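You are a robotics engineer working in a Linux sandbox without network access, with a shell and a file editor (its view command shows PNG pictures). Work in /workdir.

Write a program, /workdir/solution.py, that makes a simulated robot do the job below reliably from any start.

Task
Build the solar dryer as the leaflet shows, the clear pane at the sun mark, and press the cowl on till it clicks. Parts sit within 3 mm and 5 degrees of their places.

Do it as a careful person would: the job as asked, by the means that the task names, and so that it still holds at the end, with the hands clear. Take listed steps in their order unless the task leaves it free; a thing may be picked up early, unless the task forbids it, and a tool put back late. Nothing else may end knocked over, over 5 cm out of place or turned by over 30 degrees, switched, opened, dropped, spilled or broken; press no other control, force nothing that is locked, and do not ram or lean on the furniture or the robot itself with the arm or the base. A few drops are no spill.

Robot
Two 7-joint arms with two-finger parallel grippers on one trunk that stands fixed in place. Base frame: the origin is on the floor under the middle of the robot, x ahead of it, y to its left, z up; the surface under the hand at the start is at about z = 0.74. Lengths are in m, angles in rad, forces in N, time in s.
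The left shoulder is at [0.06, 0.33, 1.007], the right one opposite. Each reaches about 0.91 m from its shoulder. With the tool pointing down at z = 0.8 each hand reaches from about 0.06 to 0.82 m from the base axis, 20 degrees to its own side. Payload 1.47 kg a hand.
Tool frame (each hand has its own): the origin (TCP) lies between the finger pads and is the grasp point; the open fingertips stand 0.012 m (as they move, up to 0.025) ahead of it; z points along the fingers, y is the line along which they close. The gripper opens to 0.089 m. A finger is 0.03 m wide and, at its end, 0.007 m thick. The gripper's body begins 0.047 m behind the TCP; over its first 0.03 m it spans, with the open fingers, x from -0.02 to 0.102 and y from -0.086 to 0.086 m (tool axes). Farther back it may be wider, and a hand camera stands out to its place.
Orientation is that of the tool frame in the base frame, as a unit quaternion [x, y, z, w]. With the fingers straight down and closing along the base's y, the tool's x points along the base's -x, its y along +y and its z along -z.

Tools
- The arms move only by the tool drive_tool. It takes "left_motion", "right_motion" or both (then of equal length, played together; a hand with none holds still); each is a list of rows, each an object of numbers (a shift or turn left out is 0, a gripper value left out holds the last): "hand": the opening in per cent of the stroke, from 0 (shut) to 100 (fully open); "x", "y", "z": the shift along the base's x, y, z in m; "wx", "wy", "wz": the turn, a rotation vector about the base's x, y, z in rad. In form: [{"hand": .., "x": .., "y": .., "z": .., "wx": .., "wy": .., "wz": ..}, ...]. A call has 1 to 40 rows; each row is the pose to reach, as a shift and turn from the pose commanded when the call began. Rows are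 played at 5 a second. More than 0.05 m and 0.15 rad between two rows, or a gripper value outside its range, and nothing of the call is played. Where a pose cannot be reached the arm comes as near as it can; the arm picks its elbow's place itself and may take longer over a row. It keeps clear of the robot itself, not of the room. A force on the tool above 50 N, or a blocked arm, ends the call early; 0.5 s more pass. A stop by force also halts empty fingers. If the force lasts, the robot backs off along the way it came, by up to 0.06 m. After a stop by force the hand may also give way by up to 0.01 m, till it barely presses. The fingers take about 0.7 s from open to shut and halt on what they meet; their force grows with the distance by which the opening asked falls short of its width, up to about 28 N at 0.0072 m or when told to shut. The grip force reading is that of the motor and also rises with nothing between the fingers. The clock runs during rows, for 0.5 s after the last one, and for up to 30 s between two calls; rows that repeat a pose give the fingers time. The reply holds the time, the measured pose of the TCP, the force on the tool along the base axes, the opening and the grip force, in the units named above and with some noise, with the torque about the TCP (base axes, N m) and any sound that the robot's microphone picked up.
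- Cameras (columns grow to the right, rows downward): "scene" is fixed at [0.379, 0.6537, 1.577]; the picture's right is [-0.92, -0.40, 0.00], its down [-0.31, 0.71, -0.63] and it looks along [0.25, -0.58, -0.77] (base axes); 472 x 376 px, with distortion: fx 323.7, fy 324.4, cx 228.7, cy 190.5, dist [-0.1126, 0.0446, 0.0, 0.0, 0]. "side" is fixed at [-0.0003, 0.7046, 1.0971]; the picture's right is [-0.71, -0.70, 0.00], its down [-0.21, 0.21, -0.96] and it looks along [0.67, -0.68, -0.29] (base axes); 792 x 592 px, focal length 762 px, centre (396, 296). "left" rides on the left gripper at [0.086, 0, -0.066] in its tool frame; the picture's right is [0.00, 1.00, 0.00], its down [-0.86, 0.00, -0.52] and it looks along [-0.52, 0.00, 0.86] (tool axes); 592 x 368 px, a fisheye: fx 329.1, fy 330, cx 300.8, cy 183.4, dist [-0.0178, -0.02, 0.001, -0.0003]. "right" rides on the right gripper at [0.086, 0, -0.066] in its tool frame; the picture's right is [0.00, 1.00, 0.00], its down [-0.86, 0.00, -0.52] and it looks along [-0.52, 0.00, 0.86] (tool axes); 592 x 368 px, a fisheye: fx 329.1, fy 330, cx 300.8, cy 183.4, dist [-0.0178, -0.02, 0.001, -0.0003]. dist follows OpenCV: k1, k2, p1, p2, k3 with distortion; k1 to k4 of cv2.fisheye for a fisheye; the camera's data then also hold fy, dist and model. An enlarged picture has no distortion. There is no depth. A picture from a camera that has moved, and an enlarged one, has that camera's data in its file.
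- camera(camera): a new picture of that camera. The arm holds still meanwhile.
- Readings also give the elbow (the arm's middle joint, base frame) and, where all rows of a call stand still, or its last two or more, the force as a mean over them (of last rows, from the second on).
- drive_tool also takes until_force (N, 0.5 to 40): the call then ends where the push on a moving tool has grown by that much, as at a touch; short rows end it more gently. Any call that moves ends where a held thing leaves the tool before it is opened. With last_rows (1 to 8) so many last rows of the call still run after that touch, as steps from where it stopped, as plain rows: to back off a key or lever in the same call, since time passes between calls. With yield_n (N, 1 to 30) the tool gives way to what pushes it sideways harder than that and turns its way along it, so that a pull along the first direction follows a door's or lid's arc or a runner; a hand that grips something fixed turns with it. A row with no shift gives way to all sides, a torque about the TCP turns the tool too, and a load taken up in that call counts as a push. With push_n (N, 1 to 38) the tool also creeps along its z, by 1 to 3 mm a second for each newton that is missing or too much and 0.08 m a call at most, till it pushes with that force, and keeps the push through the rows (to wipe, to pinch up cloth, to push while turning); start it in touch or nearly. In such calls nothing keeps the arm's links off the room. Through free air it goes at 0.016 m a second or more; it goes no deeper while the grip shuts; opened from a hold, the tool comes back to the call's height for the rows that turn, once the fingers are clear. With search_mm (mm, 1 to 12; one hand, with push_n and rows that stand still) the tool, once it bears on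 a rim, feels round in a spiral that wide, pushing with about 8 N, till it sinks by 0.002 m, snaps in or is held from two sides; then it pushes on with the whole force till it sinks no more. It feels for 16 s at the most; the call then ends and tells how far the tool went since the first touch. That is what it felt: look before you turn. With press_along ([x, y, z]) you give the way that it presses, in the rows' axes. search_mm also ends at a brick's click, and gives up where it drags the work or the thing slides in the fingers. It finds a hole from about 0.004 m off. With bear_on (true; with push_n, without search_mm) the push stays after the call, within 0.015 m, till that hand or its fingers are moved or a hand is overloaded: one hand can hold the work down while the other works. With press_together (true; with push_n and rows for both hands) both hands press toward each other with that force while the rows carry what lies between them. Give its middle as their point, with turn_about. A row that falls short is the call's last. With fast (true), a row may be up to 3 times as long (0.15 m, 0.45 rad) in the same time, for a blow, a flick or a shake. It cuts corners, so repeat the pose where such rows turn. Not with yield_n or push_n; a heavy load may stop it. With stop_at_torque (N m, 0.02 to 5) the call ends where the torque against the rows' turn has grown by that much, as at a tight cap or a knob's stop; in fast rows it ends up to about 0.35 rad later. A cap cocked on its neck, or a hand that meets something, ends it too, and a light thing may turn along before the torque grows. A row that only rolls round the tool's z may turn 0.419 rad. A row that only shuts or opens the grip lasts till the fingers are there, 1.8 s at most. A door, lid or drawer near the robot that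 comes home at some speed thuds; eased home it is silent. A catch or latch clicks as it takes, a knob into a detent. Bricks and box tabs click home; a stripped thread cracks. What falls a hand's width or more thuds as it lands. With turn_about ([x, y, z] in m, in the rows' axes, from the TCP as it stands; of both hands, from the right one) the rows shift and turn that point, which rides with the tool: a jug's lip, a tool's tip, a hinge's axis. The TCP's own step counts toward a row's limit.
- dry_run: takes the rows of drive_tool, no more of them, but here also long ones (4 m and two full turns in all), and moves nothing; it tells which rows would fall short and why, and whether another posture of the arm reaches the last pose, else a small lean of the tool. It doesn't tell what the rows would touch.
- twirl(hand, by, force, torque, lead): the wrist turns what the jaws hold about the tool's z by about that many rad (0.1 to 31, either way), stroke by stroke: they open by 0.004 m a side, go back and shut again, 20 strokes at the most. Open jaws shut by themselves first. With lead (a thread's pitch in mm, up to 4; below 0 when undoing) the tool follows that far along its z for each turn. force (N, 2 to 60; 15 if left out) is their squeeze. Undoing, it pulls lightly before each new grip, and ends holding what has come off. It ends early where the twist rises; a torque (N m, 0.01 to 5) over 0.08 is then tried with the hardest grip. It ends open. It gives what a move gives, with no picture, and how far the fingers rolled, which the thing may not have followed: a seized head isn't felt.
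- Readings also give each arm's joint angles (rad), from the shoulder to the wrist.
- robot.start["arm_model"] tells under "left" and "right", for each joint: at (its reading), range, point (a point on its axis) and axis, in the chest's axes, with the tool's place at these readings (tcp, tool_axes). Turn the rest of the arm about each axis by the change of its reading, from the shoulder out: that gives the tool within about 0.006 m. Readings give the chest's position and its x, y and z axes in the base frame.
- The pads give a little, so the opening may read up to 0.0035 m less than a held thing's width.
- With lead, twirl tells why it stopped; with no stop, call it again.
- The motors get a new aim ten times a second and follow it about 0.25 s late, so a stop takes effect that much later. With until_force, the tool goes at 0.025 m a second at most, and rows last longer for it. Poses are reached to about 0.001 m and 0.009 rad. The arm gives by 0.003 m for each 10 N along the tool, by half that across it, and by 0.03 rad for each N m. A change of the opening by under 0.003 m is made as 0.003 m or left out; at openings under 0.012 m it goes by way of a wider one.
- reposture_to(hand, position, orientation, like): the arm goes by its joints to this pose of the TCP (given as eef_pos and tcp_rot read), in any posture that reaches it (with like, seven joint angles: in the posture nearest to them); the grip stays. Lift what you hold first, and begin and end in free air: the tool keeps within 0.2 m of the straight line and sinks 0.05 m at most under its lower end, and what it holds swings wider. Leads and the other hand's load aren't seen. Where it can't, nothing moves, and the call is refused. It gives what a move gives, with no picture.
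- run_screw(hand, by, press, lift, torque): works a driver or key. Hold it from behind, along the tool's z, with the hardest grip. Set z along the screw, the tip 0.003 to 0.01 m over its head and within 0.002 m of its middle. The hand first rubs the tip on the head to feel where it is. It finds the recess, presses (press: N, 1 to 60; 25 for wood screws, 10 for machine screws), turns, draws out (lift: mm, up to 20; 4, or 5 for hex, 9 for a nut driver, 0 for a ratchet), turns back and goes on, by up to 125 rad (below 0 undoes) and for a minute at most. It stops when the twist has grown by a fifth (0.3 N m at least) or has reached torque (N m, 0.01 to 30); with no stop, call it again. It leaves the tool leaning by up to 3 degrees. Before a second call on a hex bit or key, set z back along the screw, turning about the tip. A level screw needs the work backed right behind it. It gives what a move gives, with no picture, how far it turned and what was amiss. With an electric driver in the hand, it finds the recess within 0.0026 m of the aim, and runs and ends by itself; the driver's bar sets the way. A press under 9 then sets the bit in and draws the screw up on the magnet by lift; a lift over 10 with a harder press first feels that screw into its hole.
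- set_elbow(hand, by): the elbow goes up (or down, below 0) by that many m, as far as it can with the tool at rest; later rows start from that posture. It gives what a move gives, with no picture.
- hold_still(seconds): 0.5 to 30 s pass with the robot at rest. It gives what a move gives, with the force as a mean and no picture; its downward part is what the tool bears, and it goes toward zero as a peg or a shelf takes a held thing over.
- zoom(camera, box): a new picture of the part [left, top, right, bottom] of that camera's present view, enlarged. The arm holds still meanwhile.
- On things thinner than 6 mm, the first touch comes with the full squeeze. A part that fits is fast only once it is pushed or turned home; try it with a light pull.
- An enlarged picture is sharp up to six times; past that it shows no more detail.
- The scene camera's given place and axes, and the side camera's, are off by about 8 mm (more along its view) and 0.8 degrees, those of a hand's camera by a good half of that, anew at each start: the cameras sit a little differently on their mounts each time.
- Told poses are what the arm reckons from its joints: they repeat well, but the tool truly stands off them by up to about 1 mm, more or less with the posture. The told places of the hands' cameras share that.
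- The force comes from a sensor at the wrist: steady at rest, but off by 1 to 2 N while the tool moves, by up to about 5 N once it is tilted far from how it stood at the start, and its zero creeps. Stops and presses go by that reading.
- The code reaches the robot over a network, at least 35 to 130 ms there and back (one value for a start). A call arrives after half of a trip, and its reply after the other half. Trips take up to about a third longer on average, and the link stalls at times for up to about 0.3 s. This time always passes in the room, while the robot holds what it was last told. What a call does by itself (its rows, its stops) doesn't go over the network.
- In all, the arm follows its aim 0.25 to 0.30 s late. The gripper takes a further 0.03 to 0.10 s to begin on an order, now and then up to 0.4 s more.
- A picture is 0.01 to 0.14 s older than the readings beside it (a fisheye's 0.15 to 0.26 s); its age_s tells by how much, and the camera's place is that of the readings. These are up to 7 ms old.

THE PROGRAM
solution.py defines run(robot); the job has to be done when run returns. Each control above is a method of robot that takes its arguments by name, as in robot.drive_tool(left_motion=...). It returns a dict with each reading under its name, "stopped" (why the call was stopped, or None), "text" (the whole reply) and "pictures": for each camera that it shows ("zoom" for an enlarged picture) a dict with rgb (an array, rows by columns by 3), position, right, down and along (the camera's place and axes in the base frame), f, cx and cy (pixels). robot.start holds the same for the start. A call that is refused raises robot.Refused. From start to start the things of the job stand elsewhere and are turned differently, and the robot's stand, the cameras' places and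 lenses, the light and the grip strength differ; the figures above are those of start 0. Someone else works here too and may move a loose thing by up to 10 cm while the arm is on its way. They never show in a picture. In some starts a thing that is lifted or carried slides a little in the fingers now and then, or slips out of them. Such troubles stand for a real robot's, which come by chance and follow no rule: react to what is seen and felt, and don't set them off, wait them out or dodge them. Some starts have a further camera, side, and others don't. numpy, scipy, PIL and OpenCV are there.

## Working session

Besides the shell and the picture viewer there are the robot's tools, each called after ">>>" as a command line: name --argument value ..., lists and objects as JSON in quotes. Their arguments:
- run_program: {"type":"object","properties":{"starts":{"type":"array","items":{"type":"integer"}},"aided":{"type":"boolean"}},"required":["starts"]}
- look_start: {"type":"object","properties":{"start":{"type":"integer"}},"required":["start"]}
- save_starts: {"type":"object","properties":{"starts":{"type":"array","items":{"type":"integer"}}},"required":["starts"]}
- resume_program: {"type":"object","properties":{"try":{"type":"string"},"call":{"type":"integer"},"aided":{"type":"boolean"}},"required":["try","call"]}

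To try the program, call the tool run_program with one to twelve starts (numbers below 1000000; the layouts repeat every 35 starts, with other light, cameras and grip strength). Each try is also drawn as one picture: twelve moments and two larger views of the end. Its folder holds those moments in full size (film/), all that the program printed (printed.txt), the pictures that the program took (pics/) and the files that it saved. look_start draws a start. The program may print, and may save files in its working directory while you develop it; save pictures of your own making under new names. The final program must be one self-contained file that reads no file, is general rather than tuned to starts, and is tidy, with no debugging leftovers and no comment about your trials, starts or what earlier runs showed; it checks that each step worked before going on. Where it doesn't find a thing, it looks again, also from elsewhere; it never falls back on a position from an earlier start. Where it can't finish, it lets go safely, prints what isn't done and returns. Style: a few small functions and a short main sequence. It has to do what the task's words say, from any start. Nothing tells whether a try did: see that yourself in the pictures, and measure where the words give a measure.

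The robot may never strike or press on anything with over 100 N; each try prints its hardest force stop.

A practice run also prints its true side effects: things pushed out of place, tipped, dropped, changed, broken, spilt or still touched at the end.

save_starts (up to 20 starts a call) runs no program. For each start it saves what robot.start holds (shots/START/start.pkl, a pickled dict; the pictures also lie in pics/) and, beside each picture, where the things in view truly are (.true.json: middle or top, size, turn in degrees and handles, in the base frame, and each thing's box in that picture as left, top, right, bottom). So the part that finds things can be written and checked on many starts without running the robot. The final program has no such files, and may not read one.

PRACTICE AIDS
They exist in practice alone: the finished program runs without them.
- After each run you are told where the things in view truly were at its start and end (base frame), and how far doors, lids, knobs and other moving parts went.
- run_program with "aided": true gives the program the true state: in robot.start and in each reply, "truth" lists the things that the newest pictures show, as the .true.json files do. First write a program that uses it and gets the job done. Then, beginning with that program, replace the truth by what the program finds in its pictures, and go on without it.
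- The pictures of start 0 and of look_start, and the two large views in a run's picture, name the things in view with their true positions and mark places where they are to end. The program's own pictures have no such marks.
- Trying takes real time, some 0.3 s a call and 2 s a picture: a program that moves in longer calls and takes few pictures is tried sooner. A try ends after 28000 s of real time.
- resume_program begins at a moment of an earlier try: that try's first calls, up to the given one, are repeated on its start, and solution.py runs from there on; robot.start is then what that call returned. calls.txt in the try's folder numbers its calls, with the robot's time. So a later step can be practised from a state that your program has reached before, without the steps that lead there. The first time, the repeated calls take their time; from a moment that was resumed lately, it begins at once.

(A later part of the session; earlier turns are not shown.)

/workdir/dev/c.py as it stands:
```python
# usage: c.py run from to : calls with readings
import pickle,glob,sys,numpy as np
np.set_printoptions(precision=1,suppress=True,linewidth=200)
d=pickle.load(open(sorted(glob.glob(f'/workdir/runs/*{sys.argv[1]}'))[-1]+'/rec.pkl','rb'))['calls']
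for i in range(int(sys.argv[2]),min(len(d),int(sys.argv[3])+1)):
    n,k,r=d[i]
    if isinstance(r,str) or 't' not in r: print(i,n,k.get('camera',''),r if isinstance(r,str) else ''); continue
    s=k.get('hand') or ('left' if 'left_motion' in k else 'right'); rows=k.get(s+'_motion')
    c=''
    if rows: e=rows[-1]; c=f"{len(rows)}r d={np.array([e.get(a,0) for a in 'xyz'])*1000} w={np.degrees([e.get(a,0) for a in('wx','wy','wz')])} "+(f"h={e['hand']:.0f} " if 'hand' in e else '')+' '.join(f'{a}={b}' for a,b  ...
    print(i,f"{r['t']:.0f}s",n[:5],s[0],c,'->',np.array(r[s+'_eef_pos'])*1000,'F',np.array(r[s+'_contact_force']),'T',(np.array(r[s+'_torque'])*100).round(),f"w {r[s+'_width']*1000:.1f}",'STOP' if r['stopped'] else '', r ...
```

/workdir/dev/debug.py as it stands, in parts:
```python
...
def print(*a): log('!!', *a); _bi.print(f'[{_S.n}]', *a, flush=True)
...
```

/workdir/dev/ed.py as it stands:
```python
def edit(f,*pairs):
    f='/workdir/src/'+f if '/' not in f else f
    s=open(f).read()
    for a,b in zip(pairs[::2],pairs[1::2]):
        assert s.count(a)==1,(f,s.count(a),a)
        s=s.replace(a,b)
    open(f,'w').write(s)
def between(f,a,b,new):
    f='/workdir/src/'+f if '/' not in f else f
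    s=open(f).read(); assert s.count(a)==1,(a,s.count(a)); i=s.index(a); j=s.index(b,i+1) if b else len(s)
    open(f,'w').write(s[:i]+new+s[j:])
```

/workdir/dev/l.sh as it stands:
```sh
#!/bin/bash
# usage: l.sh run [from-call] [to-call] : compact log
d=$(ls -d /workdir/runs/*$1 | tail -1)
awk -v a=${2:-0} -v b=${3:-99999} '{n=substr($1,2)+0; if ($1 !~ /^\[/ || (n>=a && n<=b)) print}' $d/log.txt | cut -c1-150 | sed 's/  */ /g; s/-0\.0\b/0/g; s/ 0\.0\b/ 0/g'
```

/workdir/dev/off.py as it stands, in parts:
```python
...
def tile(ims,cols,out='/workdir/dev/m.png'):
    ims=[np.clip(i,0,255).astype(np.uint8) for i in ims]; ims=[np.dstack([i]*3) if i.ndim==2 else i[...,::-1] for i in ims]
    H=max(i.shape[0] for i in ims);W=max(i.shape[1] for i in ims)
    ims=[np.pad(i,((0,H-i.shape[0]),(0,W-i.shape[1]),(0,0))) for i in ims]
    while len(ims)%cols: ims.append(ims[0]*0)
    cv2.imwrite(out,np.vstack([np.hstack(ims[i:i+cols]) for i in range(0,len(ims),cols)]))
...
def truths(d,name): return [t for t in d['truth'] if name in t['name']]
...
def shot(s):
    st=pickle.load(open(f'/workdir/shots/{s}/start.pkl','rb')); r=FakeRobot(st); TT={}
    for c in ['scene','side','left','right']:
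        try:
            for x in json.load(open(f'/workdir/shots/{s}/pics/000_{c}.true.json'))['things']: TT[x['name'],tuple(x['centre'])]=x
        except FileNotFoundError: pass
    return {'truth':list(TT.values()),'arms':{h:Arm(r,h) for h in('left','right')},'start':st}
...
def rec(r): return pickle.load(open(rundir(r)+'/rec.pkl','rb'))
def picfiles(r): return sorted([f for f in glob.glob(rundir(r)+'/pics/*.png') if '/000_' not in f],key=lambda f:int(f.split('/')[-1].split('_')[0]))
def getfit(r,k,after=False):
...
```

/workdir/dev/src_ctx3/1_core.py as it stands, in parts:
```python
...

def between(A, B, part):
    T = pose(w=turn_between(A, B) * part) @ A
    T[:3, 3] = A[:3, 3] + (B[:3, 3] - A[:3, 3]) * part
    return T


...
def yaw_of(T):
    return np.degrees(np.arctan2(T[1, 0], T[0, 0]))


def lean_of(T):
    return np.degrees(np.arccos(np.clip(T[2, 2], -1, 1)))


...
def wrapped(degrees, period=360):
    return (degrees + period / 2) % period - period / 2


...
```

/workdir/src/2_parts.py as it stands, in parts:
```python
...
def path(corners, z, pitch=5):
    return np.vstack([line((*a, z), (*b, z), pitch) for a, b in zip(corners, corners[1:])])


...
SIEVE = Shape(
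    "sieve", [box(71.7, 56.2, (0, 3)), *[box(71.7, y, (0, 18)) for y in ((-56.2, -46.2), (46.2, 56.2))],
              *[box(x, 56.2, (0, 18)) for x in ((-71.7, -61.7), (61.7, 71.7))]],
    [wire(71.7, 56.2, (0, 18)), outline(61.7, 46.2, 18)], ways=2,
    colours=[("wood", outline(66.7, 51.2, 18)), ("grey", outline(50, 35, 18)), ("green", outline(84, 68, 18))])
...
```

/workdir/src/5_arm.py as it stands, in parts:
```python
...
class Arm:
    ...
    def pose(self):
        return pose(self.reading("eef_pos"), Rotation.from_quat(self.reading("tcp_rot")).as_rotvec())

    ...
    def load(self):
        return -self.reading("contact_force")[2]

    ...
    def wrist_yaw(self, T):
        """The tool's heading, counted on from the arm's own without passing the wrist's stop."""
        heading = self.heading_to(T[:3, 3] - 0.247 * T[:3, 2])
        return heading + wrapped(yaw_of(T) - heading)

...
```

View /workdir/runs/018_start8/film.png

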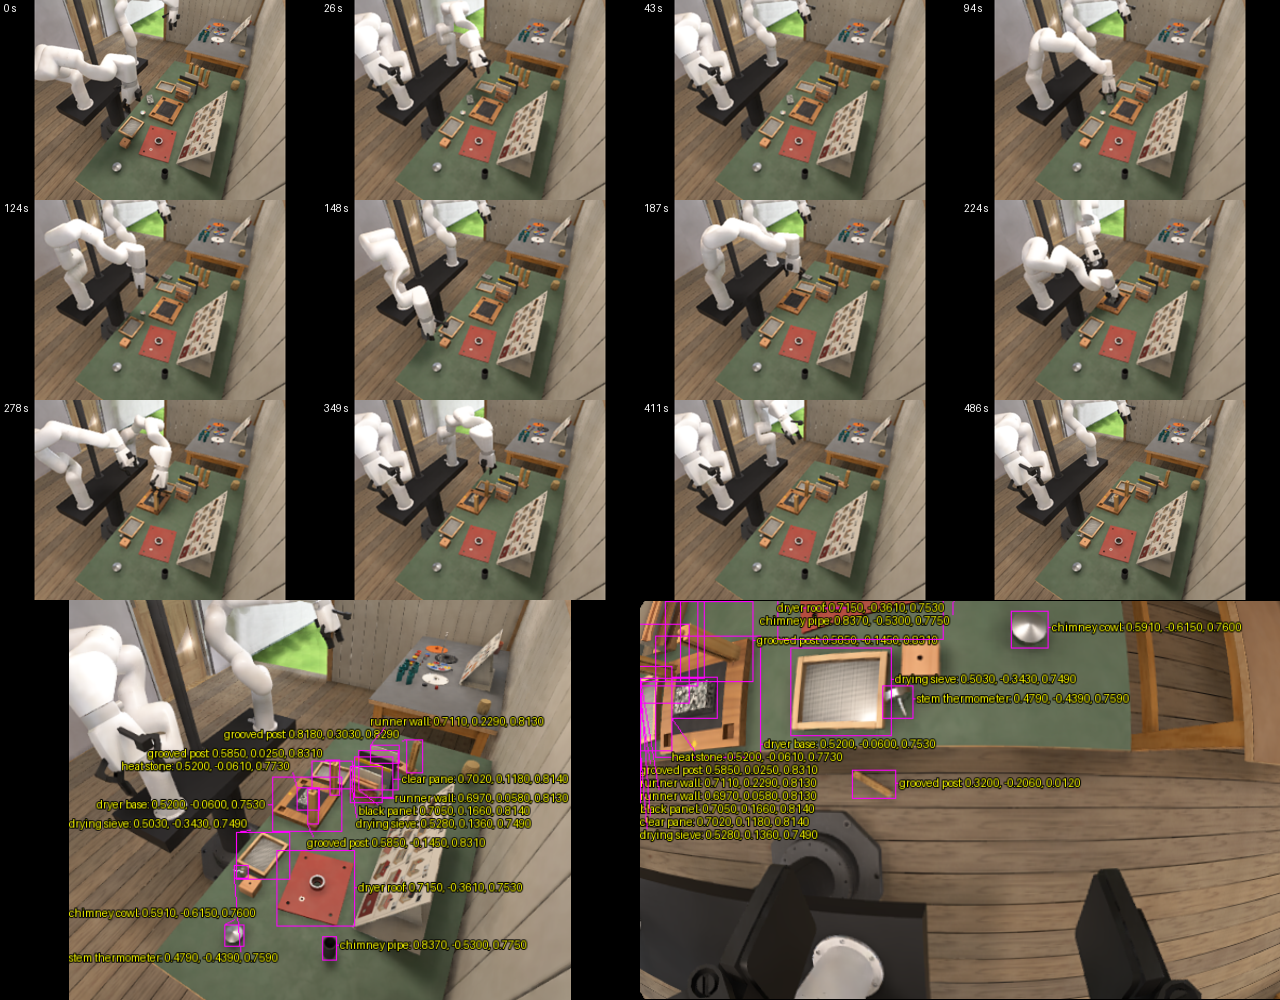

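```bash
cd /workdir && python - <<'E'
exec(open('dev/off.py').read())
c=rec('018_start8')['calls']
st=c[0][2]
for h in('left','right'): print(h,np.array(st['arm_model'][h]['range']).T)
for t in c[-1][2]['truth'] or []:
    if 'thermo' in t['name'] or 'post' in t['name']: print(t)
for s in range(20):
    d=shot(s); th=truths(d,'stem thermo'); ho=truths(d,'holder'); b=truths(d,'dryer base')
    print(s,[ (t['centre'],t['size']) for t in th],[ (t['centre'],t['size'],t['yaw']) for t in ho])
print({t['name'] for t in shot(6)['truth']})
E
python -c "import mujoco" ; dev/l.sh 018_start6 | grep -n -i -A12 "MOUNT thermo" | head -40
```

```text
left [[-3.05 -2.02 -3.05 -0.05 -3.05 -1.66 -3.05]
 [ 3.05  2.06  3.05  3.16  3.05  3.11  3.05]]
right [[-3.05 -2.02 -3.05 -0.05 -3.05 -1.66 -3.05]
 [ 3.05  2.06  3.05  3.16  3.05  3.11  3.05]]
{'name': 'grooved post', 'centre': [0.585, -0.145, 0.831], 'size': [0.024, 0.024, 0.166], 'yaw': 90.0, 'tilt': 0, 'foot_top_z': [0.748, 0.914]}
{'name': 'grooved post', 'centre': [0.585, 0.025, 0.831], 'size': [0.024, 0.024, 0.166], 'yaw': 180.0, 'tilt': 0, 'foot_top_z': [0.748, 0.914]}
{'name': 'grooved post', 'centre': [0.32, -0.206, 0.012], 'size': [0.024, 0.024, 0.166], 'yaw': -40.0, 'tilt': 90, 'foot_top_z': [0.0, 0.024]}
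{'name': 'grooved post', 'centre': [0.818, 0.303, 0.829], 'size': [0.024, 0.024, 0.166], 'yaw': -107.0, 'tilt': 0, 'foot_top_z': [0.746, 0.912]}
{'name': 'stem thermometer', 'centre': [0.479, -0.439, 0.759], 'size': [0.038, 0.038, 0.041], 'yaw': -70.0, 'tilt': 90, 'foot_top_z': [0.733, 0.786]}
0 [([0.757, -0.523, 0.761], [0.038, 0.038, 0.041])] []
1 [([0.576, -0.478, 0.761], [0.038, 0.038, 0.041])] []
2 [([0.879, -0.461, 0.761], [0.038, 0.038, 0.041])] []
3 [([0.578, -0.389, 0.761], [0.038, 0.038, 0.041])] []
4 [([0.654, -0.416, 0.761], [0.038, 0.038, 0.041])] []
5 [([0.51, -0.545, 0.761], [0.038, 0.038, 0.041])] []
6 [([0.475, -0.338, 0.76], [0.038, 0.038, 0.041])] []
7 [([0.399, -0.527, 0.761], [0.038, 0.038, 0.041])] []
8 [([0.519, -0.22, 0.761], [0.038, 0.038, 0.041])] []
9 [([0.539, -0.398, 0.761], [0.038, 0.038, 0.041])] []
10 [([0.46, -0.516, 0.761], [0.038, 0.038, 0.041])] []
11 [([0.536, -0.423, 0.765], [0.038, 0.038, 0.041])] []
12 [([0.506, -0.458, 0.761], [0.038, 0.038, 0.041])] []
13 [([0.591, -0.491, 0.761], [0.038, 0.038, 0.041])] []
14 [([0.918, -0.245, 0.761], [0.038, 0.038, 0.041])] []
15 [([0.646, -0.473, 0.761], [0.038, 0.038, 0.041])] []
16 [([0.372, -0.526, 0.761], [0.038, 0.038, 0.041])] []
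17 [([0.88, -0.381, 0.761], [0.038, 0.038, 0.041])] []
18 [([0.456, -0.325, 0.761], [0.038, 0.038, 0.041])] []
19 [([0.472, -0.335, 0.761], [0.038, 0.038, 0.041])] []
{'grooved post', 'runner wall', 'black panel', 'dryer roof', 'drying sieve', 'stem thermometer', 'chimney cowl', 'clear pane', 'heat stone', 'chimney pipe', 'dryer base'}
391:[577 1022s] MOUNT thermometer
392-[577 1022s] plan thermometer right cost 0.61 pick [ 479. -344. 798.] hd 107 tilt 18 put [ 485. -104. 940.] hd 15
393-[580 1028s] spot thermometer 0.19 475.2 -331.6 740.0 0 0 0 moved 7
394-[581 1028s] fit#353 thermometer + r 0.19 d= -1.3 0 0 0 0 0
395-[581 1028s] fit#354 thermometer r 0.20 d= 1.6 -0.9 0 0 0 0
396-[596 1050s] spot thermometer 0.16 476.2 -339.4 740.0 0 0 0.2 moved 7
397-[596 1050s] plan thermometer right cost 0.61 pick [ 478. -344. 798.] hd 107 tilt 18 put [ 485. -104. 940.] hd 15
398-[598 1054s] spot thermometer 0.19 475.3 -333.1 740.0 0 0 0 moved 6
399-[599 1054s] fit#359 thermometer + r 0.21 d= -2.3 0.7 0 0 0 0
400-[599 1054s] fit#360 thermometer r 0.21 d= 0 0 0 0 0 0
401-[599 1054s] plan thermometer right cost 0.45 pick [ 474. -338. 798.] hd 107 tilt 18 put [ 485. -104. 940.] hd 15
402-[602 1060s] fit#361 thermometer + r 0.20 d= -0.4 4.9 0 0 0 0.1
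403-[602 1060s] fit#362 thermometer r 0.20 d= 0 0 0 0 0 0.1
--
409:[623 1090s] MOUNT thermometer
410-[623 1090s] plan thermometer right cost 0.60 pick [ 474. -333. 798.] hd 107 tilt 18 put [ 485. -106. 940.] hd 15
411-[625 1097s] spot thermometer 0.20 474.6 -330.5 740.0 0 0 0 moved 4
412-[626 1097s] fit#371 thermometer + r 0.20 d= 0.4 -1.1 0 0 0 0
413-[626 1097s] fit#372 thermometer r 0.21 d= 0 0 0 0 0 0
414-[626 1097s] plan thermometer right cost 0.45 pick [ 477. -337. 798.] hd 107 tilt 18 put [ 485. -106. 940.] hd 15
415-[629 1102s] fit#373 thermometer + r 0.20 d= -2.1 4.2 0 0 0 0.6
416-[629 1102s] fit#374 thermometer r 0.20 d= 0.2 0 0 0 0 0.4
417-[634 1112s] !! Trying again: the thermometer was not gripped.
418-[639 1119s] fit#375 base + r 0.46 d= -0.6 -0.2 0 0 0 0.1
419-[639 1119s] fit#376 base r 0.29 d= 0 0.3 0 0 0 0
420-[640 1119s] spot base 0.05 661.0 55.8 740.0 0 0 65.7 moved 173
421-[655 1141s] spot base 0.08 272.0 -756.8 740.0 0 0 -104.4 moved 754
422:[655 1141s] MOUNT thermometer
423-[655 1141s] plan thermometer right cost 0.60 pick [ 475. -333. 798.] hd 108 tilt 18 put [ 485. -105. 940.] hd 15
424-[657 1150s] spot thermometer 0.20 475.8 -330.8 740.0 0 0 0 moved 4
425-[658 1150s] fit#383 thermometer + r 0.21 d= 0.3 -0.8 0 0 0 0
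426-[658 1150s] fit#384 thermometer r 0.21 d= 0 0 0 0 0 0
427-[658 1150s] plan thermometer right cost 0.46 pick [ 478. -337. 798.] hd 108 tilt 18 put [ 485. -105. 940.] hd 15
428-[661 1156s] fit#385 thermometer + r 0.20 d= -0.2 5.6 0 0 0 -0.2
429-[661 1156s] fit#386 thermometer r 0.20 d= 0 0 0 0 0 0
430-[666 1166s] !! Stopped: the thermometer was not gripped. Not done: thermometer.
431-[669 1171s] END
```

```bash
cd /workdir && python - <<'E'
exec(open('dev/off.py').read())
for s in (6,11): print(truths(shot(s),'stem thermo'))
ims=[]
for r in ['018_start6','009_start11']:
    fs=picfiles(r); print(r,len(fs))
for r in sorted(glob.glob('runs/018*')):
    t,h=rec(r)['ground']; xs=0.26-44*.004+.004*np.arange(t.shape[0]); ys=-0.76-44*.004+.004*np.arange(t.shape[1])
    j=[np.argmin(abs(ys-y)) for y in(-.4,0,.4)]
    print(r,[round(xs[t[:,k]].min(),3) for k in j], xs[t.any(1)].max().round(2), ys[t.any(0)][[0,-1]].round(2))
f=getfit('018_start6',359); ims.append(f.views[0].image)
f=getfit('018_start6',361); ims.append(f.views[0].image)
for p in picfiles('009_start11')[3:6]: 
    im=cv2.imread(p)[...,::-1]; ims.append(im)
tile([cv2.resize(i,None,fx=.7,fy=.7) for i in ims],3)
E
```

```text
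[{'name': 'stem thermometer', 'centre': [0.475, -0.338, 0.76], 'size': [0.038, 0.038, 0.041], 'yaw': 23.0, 'tilt': 180, 'foot_top_z': [0.74, 0.781], 'box': [144, 115, 178, 151]}]
[{'name': 'stem thermometer', 'centre': [0.536, -0.423, 0.765], 'size': [0.038, 0.038, 0.041], 'yaw': 111.0, 'tilt': 163, 'foot_top_z': [0.738, 0.792], 'box': [142, 181, 169, 210]}]
018_start6 168
009_start11 18
runs/018_start12 [np.float64(0.372), np.float64(0.372), np.float64(0.372)] 1.09 [-0.68  0.68]
runs/018_start2 [np.float64(0.324), np.float64(0.32), np.float64(0.324)] 1.04 [-0.78  0.58]
runs/018_start3 [np.float64(0.372), np.float64(0.372), np.float64(0.372)] 1.09 [-0.68  0.68]
runs/018_start5 [np.float64(0.424), np.float64(0.424), np.float64(0.424)] 1.14 [-0.78  0.58]
runs/018_start6 [np.float64(0.424), np.float64(0.424), np.float64(0.424)] 1.14 [-0.73  0.63]
runs/018_start7 [np.float64(0.272), np.float64(0.272), np.float64(0.272)] 0.99 [-0.78  0.58]
runs/018_start8 [np.float64(0.424), np.float64(0.424), np.float64(0.424)] 1.14 [-0.78  0.58]
runs/018_start9 [np.float64(0.372), np.float64(0.372), np.float64(0.372)] 1.09 [-0.83  0.53]
```

View /workdir/dev/m.png

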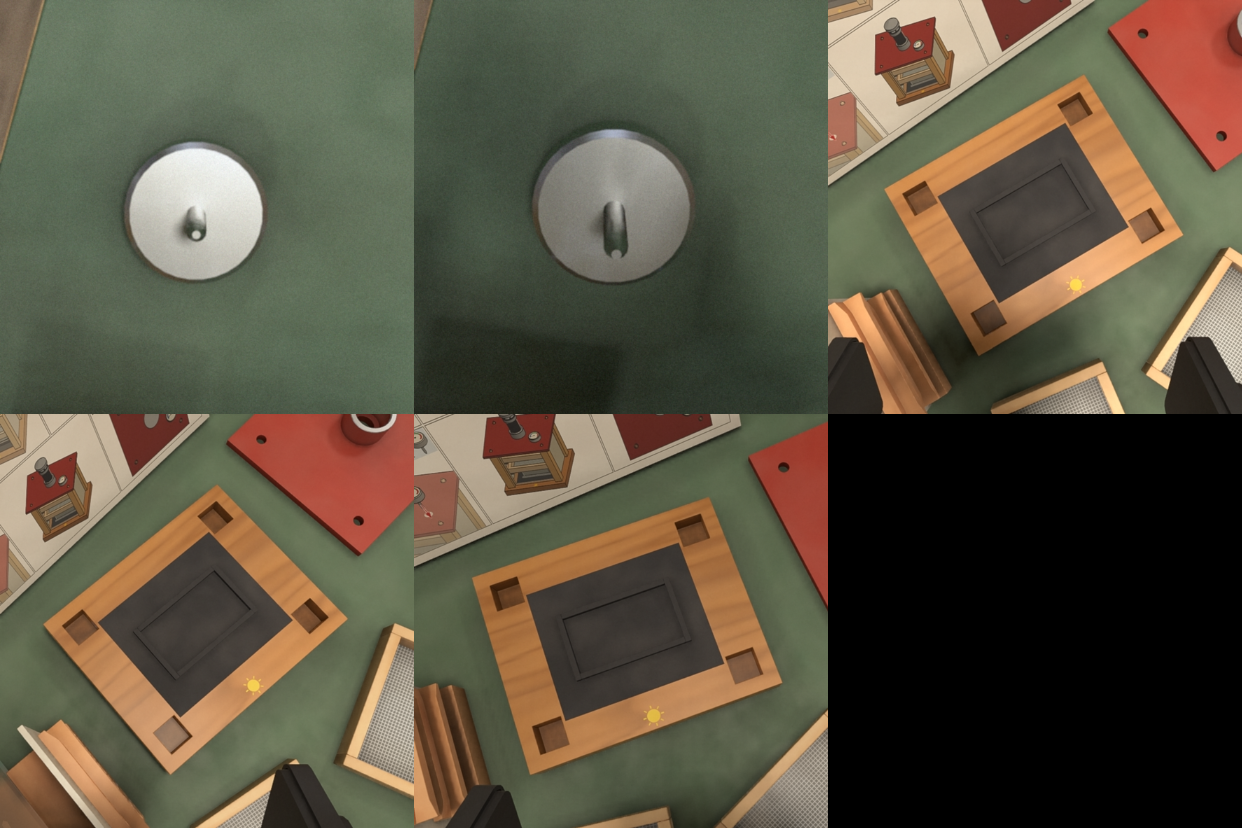

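```bash
cd /workdir && python - <<'E'
exec(open('dev/off.py').read())
ims=[]
for r,k in (('009_start11',None),):
    pass
for s in (11,6,18,19):
    for c in ('right','side'):
        try: j=json.load(open(f'shots/{s}/pics/000_{c}.true.json'))
        except: continue
        for t in j['things']:
            if 'thermo' in t['name']:
                b=t['box']; im=cv2.imread(f'shots/{s}/pics/000_{c}.png')[...,::-1]; cx,cy=(b[0]+b[2])//2,(b[1]+b[3])//2
                ims.append(cv2.resize(cv2.getRectSubPix(im,(140,110),(cx,cy)),None,fx=2.2,fy=2.2,interpolation=cv2.INTER_CUBIC))
tile(ims,4)
E
```

```text
(no output)
```

View /workdir/dev/m.png

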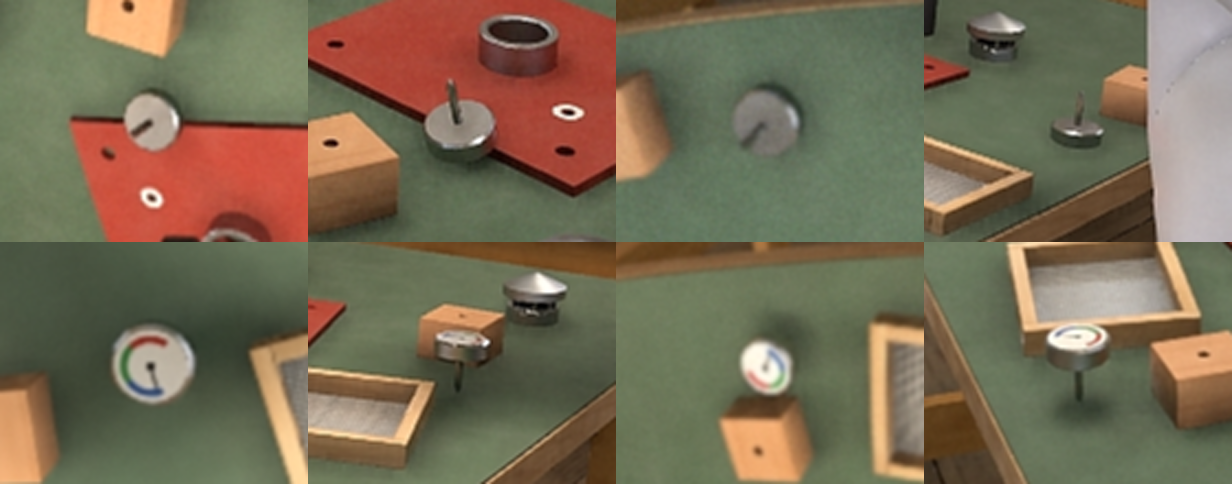

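```bash
cd /workdir && dev/l.sh 018_start5 | grep -v "fit#" | grep -A14 "MOUNT stone" | head -30; python dev/c.py 018_start5 58 75 | cut -c1-170; python dev/t5.py 0 5 14 16 19 >/dev/null; ls runs/018_start5/film
```

```text
[104 201s] MOUNT stone
[104 201s] plan stone left cost 1.21 pick [861. 331. 775.] hd 14 tilt 26 put [520. -38. 797.] hd -90
[108 208s] spot stone 0.49 869.4 333.8 740.0 0 0 14.7 moved 1
[109 208s] plan stone left cost 1.09 pick [863. 332. 775.] hd 14 tilt 26 put [520. -38. 797.] hd -90
[114 217s] took, width 0.048
[115 219s] way z 0.939 0.975 n 22
[120 231s] lookout 20 352.0 -45.1 981.1 180.0 29.0 180.0
[128 244s] IN stone True rel goal 0.6 -0.2 0.1 0.1 0 0.2 F [-0.3 -0.1 -1.7] calls 4
[133 248s] SEATED stone True 0.5 0 -0.2 0.1 0.1 0.3
[134 252s] MOUNT post
[134 252s] plan post left cost 0.29 pick [655. 365. 892.] hd 24 tilt 18 put [ 586. -124. 893.] hd -90
[138 258s] spot stand 0.14 583.1 402.6 740.0 0 0 175.2 moved 69
[152 276s] spot stand 0.11 634.0 -757.3 740.0 0 0 -176.9 moved 1092
[152 276s] !! Trying again: the post was not found.
[154 282s] MOUNT post
58 117s drive l 3r d=[0. 0. 0.] w=[0. 0. 0.] h=25  -> [500.8 512.2 808.5] F [ 0.3 -0.3  0.1] T [4. 4. 1.] w 22.0  
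59 118s drive l 5r d=[ 0.  0. 40.] w=[0. 0. 0.]  -> [500.4 512.2 848.4] F [ 0.1 -0.5 -0.1] T [8. 1. 1.] w 22.0  
60 119s drive l 2r d=[ 0.  0. 70.] w=[0. 0. 0.]  -> [499.9 512.3 918.4] F [ 0.2 -0.6  0.4] T [8. 4. 1.] w 22.0  
61 121s drive l 2r d=[ 0.   0.  61.5] w=[0. 0. 0.]  -> [500.5 511.8 980. ] F [ 0.2 -0.7 -0.1] T [9. 3. 1.] w 22.0  
62 123s drive l 3r d=[0. 0. 0.] w=[0. 0. 0.] h=100  -> [500.6 511.9 980.3] F [ 0.2 -0.6  0.1] T [8. 3. 1.] w 88.7  
63 125s repos l  -> [ 349.8  519.5 1150.2] F [ 0.3 -0.9  0.2] T [12.  4.  7.] w 88.7  
64 130s repos r  -> [ 689.5 -139.7  980. ] F [-0.2 -0.1  0.3] T [ 1. -3. -1.] w 88.7  
65 camera right 
66 zoom right 
67 132s drive r 1r d=[ 0.1 -0.7  0. ] w=[0.  0.  0.1] h=77  -> [ 689.5 -141.   979.9] F [-0.2  0.   0.3] T [-1. -5. -1.] w 68.0  
68 134s drive r 7r d=[   0.     0.  -135.4] w=[0. 0. 0.]  -> [ 689.4 -141.2  844.5] F [-0.2  0.3  0.3] T [-3. -3.  0.] w 68.0  
69 zoom right 
70 138s drive r 13r d=[ -0.   -0.1 -60. ] w=[ 0. -0. -0.] until_force=7 -> [ 689.8 -140.9  784.6] F [-0.2  0.   0.1] T [-1. -3.  0.] w 68.0  
71 140s drive r 8r d=[ 0.  0. -7.] w=[0. 0. 0.] until_force=4 -> [ 689.9 -140.6  781.1] F [0.1 0.  0.9] T [-2. -2.  0.] w 68.0 STOP 
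72 141s drive r 1r d=[0.  0.  2.6] w=[0. 0. 0.]  -> [ 690.  -140.7  782.9] F [-0.1  0.   0.5] T [ 0. -2.  0.] w 68.0  
73 143s drive r 5r d=[0. 0. 0.] w=[0. 0. 0.] h=0  -> [ 689.4 -140.6  783.6] F [-0.3  0.4  0.5] T [-9. 27. -2.] w 60.0  
74 143s drive r 1r d=[-0.3 -0.1  1.9] w=[ 0.2  0.1 -0.2] until_force=15 -> [ 688.9 -140.8  783.6] F [ 0.   0.5 -2.4] T [-1. -7. -1.] w 60.0  
75 152s drive r 19r d=[-169.4   80.4    1. ] w=[0. 0. 0.] until_force=15 -> [520.  -61.3 786.6] F [-0.1  0.2 -4.2] T [-4. -3. -1.] w 60.0  
00_0s.png
01_20s.png
02_39s.png
03_62s.png
04_99s.png
05_118s.png
06_140s.png
07_171s.png
08_201s.png
09_252s.png
10_297s.png
11_338s.png
```

View /workdir/runs/018_start5/film.png

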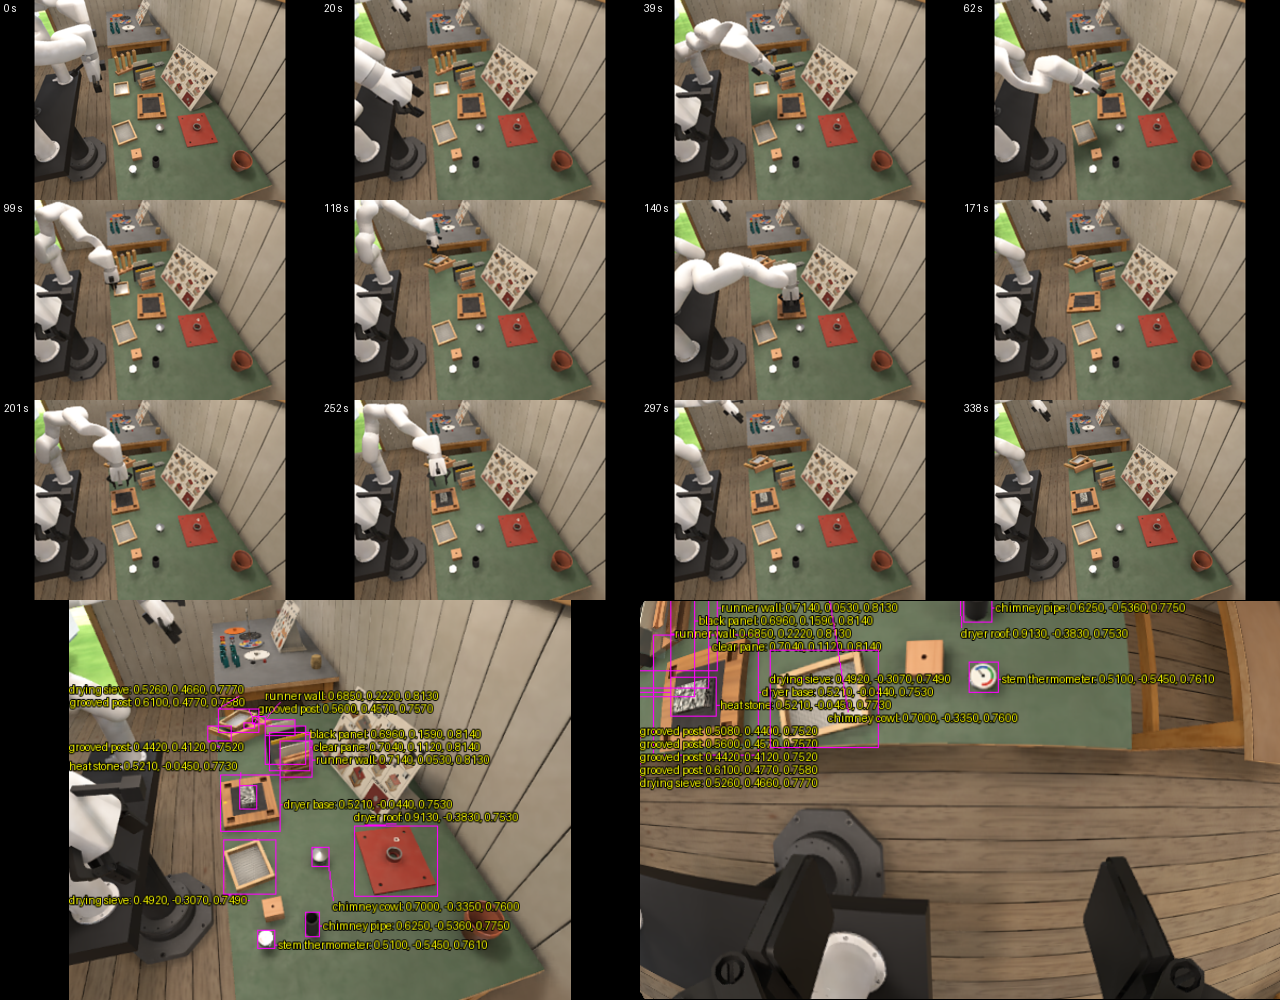

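```bash
cd /workdir && dev/l.sh 018_start5 0 60 | grep -v "fit#" | tail -22; python dev/c.py 018_start5 44 58 | cut -c1-170; python - <<'E'
exec(open('dev/off.py').read())
a=cv2.imread('runs/018_start5/film/04_99s.png')[...,::-1]; b=cv2.imread('runs/018_start5/film/05_118s.png')[...,::-1]; print(a.shape)
h,w=a.shape[:2]
tile([cv2.resize(i[int(h*.05):int(h*.6),int(w*.05):int(w*.7)],None,fx=1.5,fy=1.5) for i in(a,b)],2)
E
```

```text
[15 22s] spot base 0.40 697.0 -136.6 740.0 0 0 80.6 moved 1026
[28 44s] calibrate left True -0.3 -0.7 2.1 -0.2 -0.2 0 | base 688.9 -140.6 740.0 0 0 81.0
[41 65s] calibrate right True 1.4 3.6 0 -0.3 0.1 -0.4 | base 689.6 -139.7 740.0 0 0 81.0
[41 65s] spot roof 0.27 914.4 -383.3 740.0 0 0 84.8 moved 1237
[41 65s] spot rack 0.40 699.3 137.4 740.0 0 0 9.9 moved 1027
[41 65s] spot stand 0.39 585.2 333.5 740.0 0 0 -155.9 moved 1001
[41 65s] spot sieve 0.71 512.5 85.0 740.0 0 0 88.3 moved 904
[41 65s] spot sieve 0.63 492.6 -306.2 740.0 0 0 101.2 moved 940
[41 65s] spot stone 0.38 868.1 333.2 740.0 0 0 14.2 moved 1188
[41 65s] spot cowl 0.46 700.7 -334.3 740.0 0 0 0 moved 1073
[41 65s] spot pipe 0.50 626.3 -535.6 740.0 0 0 0 moved 1108
[41 65s] spot thermometer 0.35 510.7 -544.4 740.0 0 0 0 moved 1051
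[41 65s] site 520.0 -60.0 740.0 0 0 -90.0 ['sieve']
[41 65s] plan table left cost 0.37 pick [462. 101. 771.] hd 88 tilt 0 put [501. 513. 771.] hd 43
[43 88s] spot sieve 0.76 511.6 85.4 740.0 0 0 88.1 moved 1
[44 88s] plan table left cost 0.22 pick [461. 101. 771.] hd 88 tilt 0 put [501. 513. 771.] hd 43
[49 99s] took, width 0.01
[50 100s] way z 0.971 0.971 n 18
[60 119s] site 520.0 -60.0 740.0 0 0 -90.0 []
[60 119s] plan table right cost 0.38 pick [ 690. -140. 785.] hd -99 tilt 0 put [520. -60. 785.] hd 90
44 zoom left 
45 91s drive l 1r d=[-0.7 -0.   0. ] w=[ 0.   0.  -0.1] h=31  -> [461.6 101.1 980.1] F [ 0.  -0.5  0.2] T [7. 0. 2.] w 28.0  
46 93s drive l 7r d=[   0.     0.  -148.9] w=[0. 0. 0.]  -> [460.8 101.6 831.3] F [ 0.3 -0.4  0. ] T [6. 4. 1.] w 28.0  
47 zoom left 
48 97s drive l 13r d=[  0.1  -0.  -60. ] w=[ 0.   0.  -0.1] until_force=7 -> [461.1 101.1 770.7] F [ 0.3 -0.3  0.5] T [4. 4. 1.] w 28.0  
49 99s drive l 5r d=[0. 0. 0.] w=[0. 0. 0.] h=0  -> [461.4 101.  771.8] F [-0.3  0.1  3. ] T [-1. 10. -3.] w 10.0  
50 100s drive l 5r d=[ 0.  0. 20.] w=[0. 0. 0.]  -> [461.5 101.4 791.3] F [ 0.  -0.3 -0.5] T [6. 3. 0.] w 10.0  
51 103s drive l 7r d=[  0.   0. 180.] w=[0. 0. 0.]  -> [460.6 101.3 971.3] F [ 0.2 -0.4 -0.4] T [6. 6. 1.] w 10.5  
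52 106s drive l 10r d=[ 27.9 290.2   0. ] w=[ -0.   -0.  -31.6]  -> [489.4 391.6 971.2] F [ 0.1 -0.9  0.4] T [5. 3. 0.] w 10.5  
53 107s drive l 5r d=[ 11.6 120.9   0. ] w=[ -0.   -0.  -13.2]  -> [500.2 512.6 971.4] F [-0.3 -0.9  0. ] T [14.  0.  1.] w 10.0  
54 109s drive l 6r d=[   0.    0. -135.] w=[ 0. -0. -0.]  -> [500.8 512.5 836.6] F [ 0.  -0.2  0.3] T [ 1. -2.  1.] w 10.0  
55 111s drive l 11r d=[  0.   0. -50.] w=[0. 0. 0.] until_force=6 -> [500.7 511.8 810.7] F [ 0.1 -0.4 -0.6] T [7. 3. 1.] w 10.0 STOP 
56 112s drive l 1r d=[ 0.  0. 15.] w=[0. 0. 0.]  -> [500.8 511.6 825.6] F [ 0.1 -0.8 -0.5] T [16.  4.  0.] w 10.0  
57 115s drive l 21r d=[  0.   0. -40.] w=[0. 0. 0.] until_force=4 -> [500.8 512.2 808.5] F [ 0.3 -0.4  0.3] T [-4.  4.  1.] w 10.0 STOP 
58 117s drive l 3r d=[0. 0. 0.] w=[0. 0. 0.] h=25  -> [500.8 512.2 808.5] F [ 0.3 -0.3  0.1] T [4. 4. 1.] w 22.0  
(400, 640, 3)
```

View /workdir/dev/m.png

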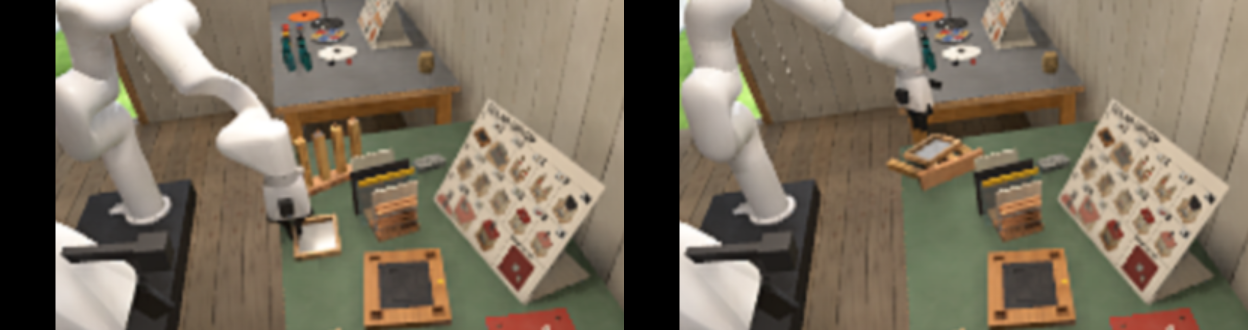

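```bash
cd /workdir && python - <<'E'
exec(open('dev/off.py').read())
import collections
S=collections.defaultdict(list); W=[]
for r in sorted(glob.glob('runs/018*'))+['runs/016_start10']:
    d=rec(r)
    for f in d['fits']:
        if f['n']>42 and tuple(f['spread']) in [(6,6,0,0,0,5),(3,2,0.5,1.5,0.5,1.5),(3,3,3,1.5,1.5,2)]:
            S[f['scene'][f['thing']][0],'insp' if f['spread'][2]<3 else 'seated'].append(f['score'])
    for h in('left','right'):
        w0=None
        for i,(n,k,x) in enumerate(d['calls']):
            rows=k.get(h+'_motion')
            if not rows or isinstance(x,str): continue
            if 'hand' in rows[0]: w0=x[h+'_width'] if rows[0]['hand']==0 else None; dev=0
            elif w0 and abs(x[h+'_width']-w0)>max(dev,0.00025): dev=abs(x[h+'_width']-w0); W.append((r[5:],i,round(w0*1000,1),round(x[h+'_width']*1000,1)))
for k in sorted(S): v=np.sort(S[k]); print(k,len(v),v[:6].round(2),np.median(v).round(2))
print(W)
E
```

```text
('base', 'insp') 44 [0.45 0.45 0.46 0.52 0.58 0.6 ] 0.87
('black panel', 'insp') 14 [0.46 0.59 0.62 0.68 0.71 0.72] 0.73
('black panel', 'seated') 7 [0.48 0.49 0.55 0.59 0.61 0.62] 0.59
('clear pane', 'insp') 14 [0.56 0.59 0.67 0.67 0.67 0.69] 0.71
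('clear pane', 'seated') 7 [0.62 0.68 0.68 0.74 0.75 0.79] 0.74
('cowl', 'insp') 10 [0.66 0.69 0.7  0.72 0.72 0.74] 0.73
('cowl', 'seated') 5 [0.67 0.68 0.69 0.7  0.71] 0.69
('pipe', 'insp') 13 [0.31 0.63 0.69 0.7  0.72 0.78] 0.79
('pipe', 'seated') 5 [0.68 0.68 0.68 0.7  0.7 ] 0.68
('post', 'insp') 95 [0.06 0.06 0.07 0.07 0.07 0.07] 0.76
('post', 'seated') 30 [0.52 0.61 0.62 0.66 0.68 0.69] 0.75
('rack', 'insp') 56 [0.42 0.43 0.43 0.45 0.48 0.48] 0.55
('roof', 'insp') 14 [0.35 0.38 0.44 0.45 0.45 0.48] 0.54
('roof', 'seated') 7 [0.34 0.61 0.66 0.67 0.68 0.69] 0.67
('runner wall', 'insp') 28 [0.46 0.52 0.61 0.62 0.63 0.65] 0.7
('runner wall', 'seated') 14 [0.59 0.6  0.6  0.64 0.65 0.67] 0.71
('sieve', 'insp') 42 [0.62 0.65 0.66 0.69 0.7  0.72] 0.79
('sieve', 'seated') 14 [0.57 0.61 0.64 0.65 0.66 0.7 ] 0.72
('stand', 'insp') 86 [0.26 0.29 0.29 0.36 0.38 0.38] 0.73
('stone', 'insp') 26 [0.   0.31 0.4  0.4  0.42 0.44] 0.56
('stone', 'seated') 9 [0.48 0.48 0.53 0.54 0.56 0.56] 0.56
('thermometer', 'insp') 25 [0.14 0.15 0.15 0.17 0.19 0.2 ] 0.59
('thermometer', 'seated') 3 [0.65 0.74 0.79] 0.74
[('018_start5', 51, 10.0, 10.5), ('018_start7', 449, 33.7, 0.0), ('018_start8', 213, 24.0, 0.0)]
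```

```bash
cd /workdir && rm -rf dev/src_ctx4 && cp -r src dev/src_ctx4
python - <<'E'
import sys; sys.path.insert(0,'dev')
from ed import *
# ---- core
edit('1_core.py','''def lean_of(T):''','''def heading_of(T):
    """The yaw that a tool has when it is swung down the shortest way."""
    return np.degrees(np.arctan2(T[1, 0] + T[0, 1], T[0, 0] - T[1, 1]))


def lean_of(T):''','''def between(A, B, part):''','''def turned(point, degrees):
    """A turn by this rotation vector about the point."""
    return pose(point, np.radians(degrees)) @ pose(-np.array(point))


def between(A, B, part):''')
edit('5_arm.py','heading + wrapped(yaw_of(T) - heading)','heading + wrapped(heading_of(T) - heading)')
E
grep -n "alike\|\.marks\|ROUND" src/*.py | cut -c1-170
```

```text
src/2_parts.py:77:    It is the same in `ways` turns about its upright (0: in all); in `alike` turns only its marks tell them apart."""
src/2_parts.py:79:    def __init__(self, name, solids, edges=(), drums=(), colours=(), ways=1, alike=1, marks=(), clear=0):
src/2_parts.py:80:        self.name, self.drums, self.ways, self.alike = name, np.array(drums, float) * MM, ways, alike
src/2_parts.py:88:        self.marks = Shape(name, solids, marks) if marks else None
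src/2_parts.py:105:    alike=2, marks=[ring(5.5, 22.2, *SUN, 24)],
src/2_parts.py:117:    alike=4, marks=[path(NOTCH, 154, 1.3), path([(y, x) for x, y in NOTCH], 154, 1.3)],
src/2_parts.py:143:     ("!red", ring(20, 26))], alike=2, marks=[ring(8, 6.3, *DIAL_HOLE, 24)])
src/2_parts.py:155:    alike=72, marks=[*[ring(radius, 41, arc=(-25, 210)) for radius in (10.7, 14)],
src/2_parts.py:157:ROUND = (PIPE, COWL, THERMOMETER)
src/3_vision.py:115:    if not thing.shape.marks:
src/3_vision.py:118:    poses = [thing.pose @ flat(yaw=360 * k / thing.shape.alike) for k in range(thing.shape.alike)]
src/3_vision.py:119:    scores = [agreement(views, [Thing(thing.shape.marks, T)], others) for T in poses]
src/4_search.py:64:        yaws = yaws[:1] if thing.shape in ROUND else yaws
src/6_bench.py:126:    step = 1 if thing.shape in ROUND else 180
src/6_bench.py:148:    if thing is not root or thing.shape.alike > 1:
```

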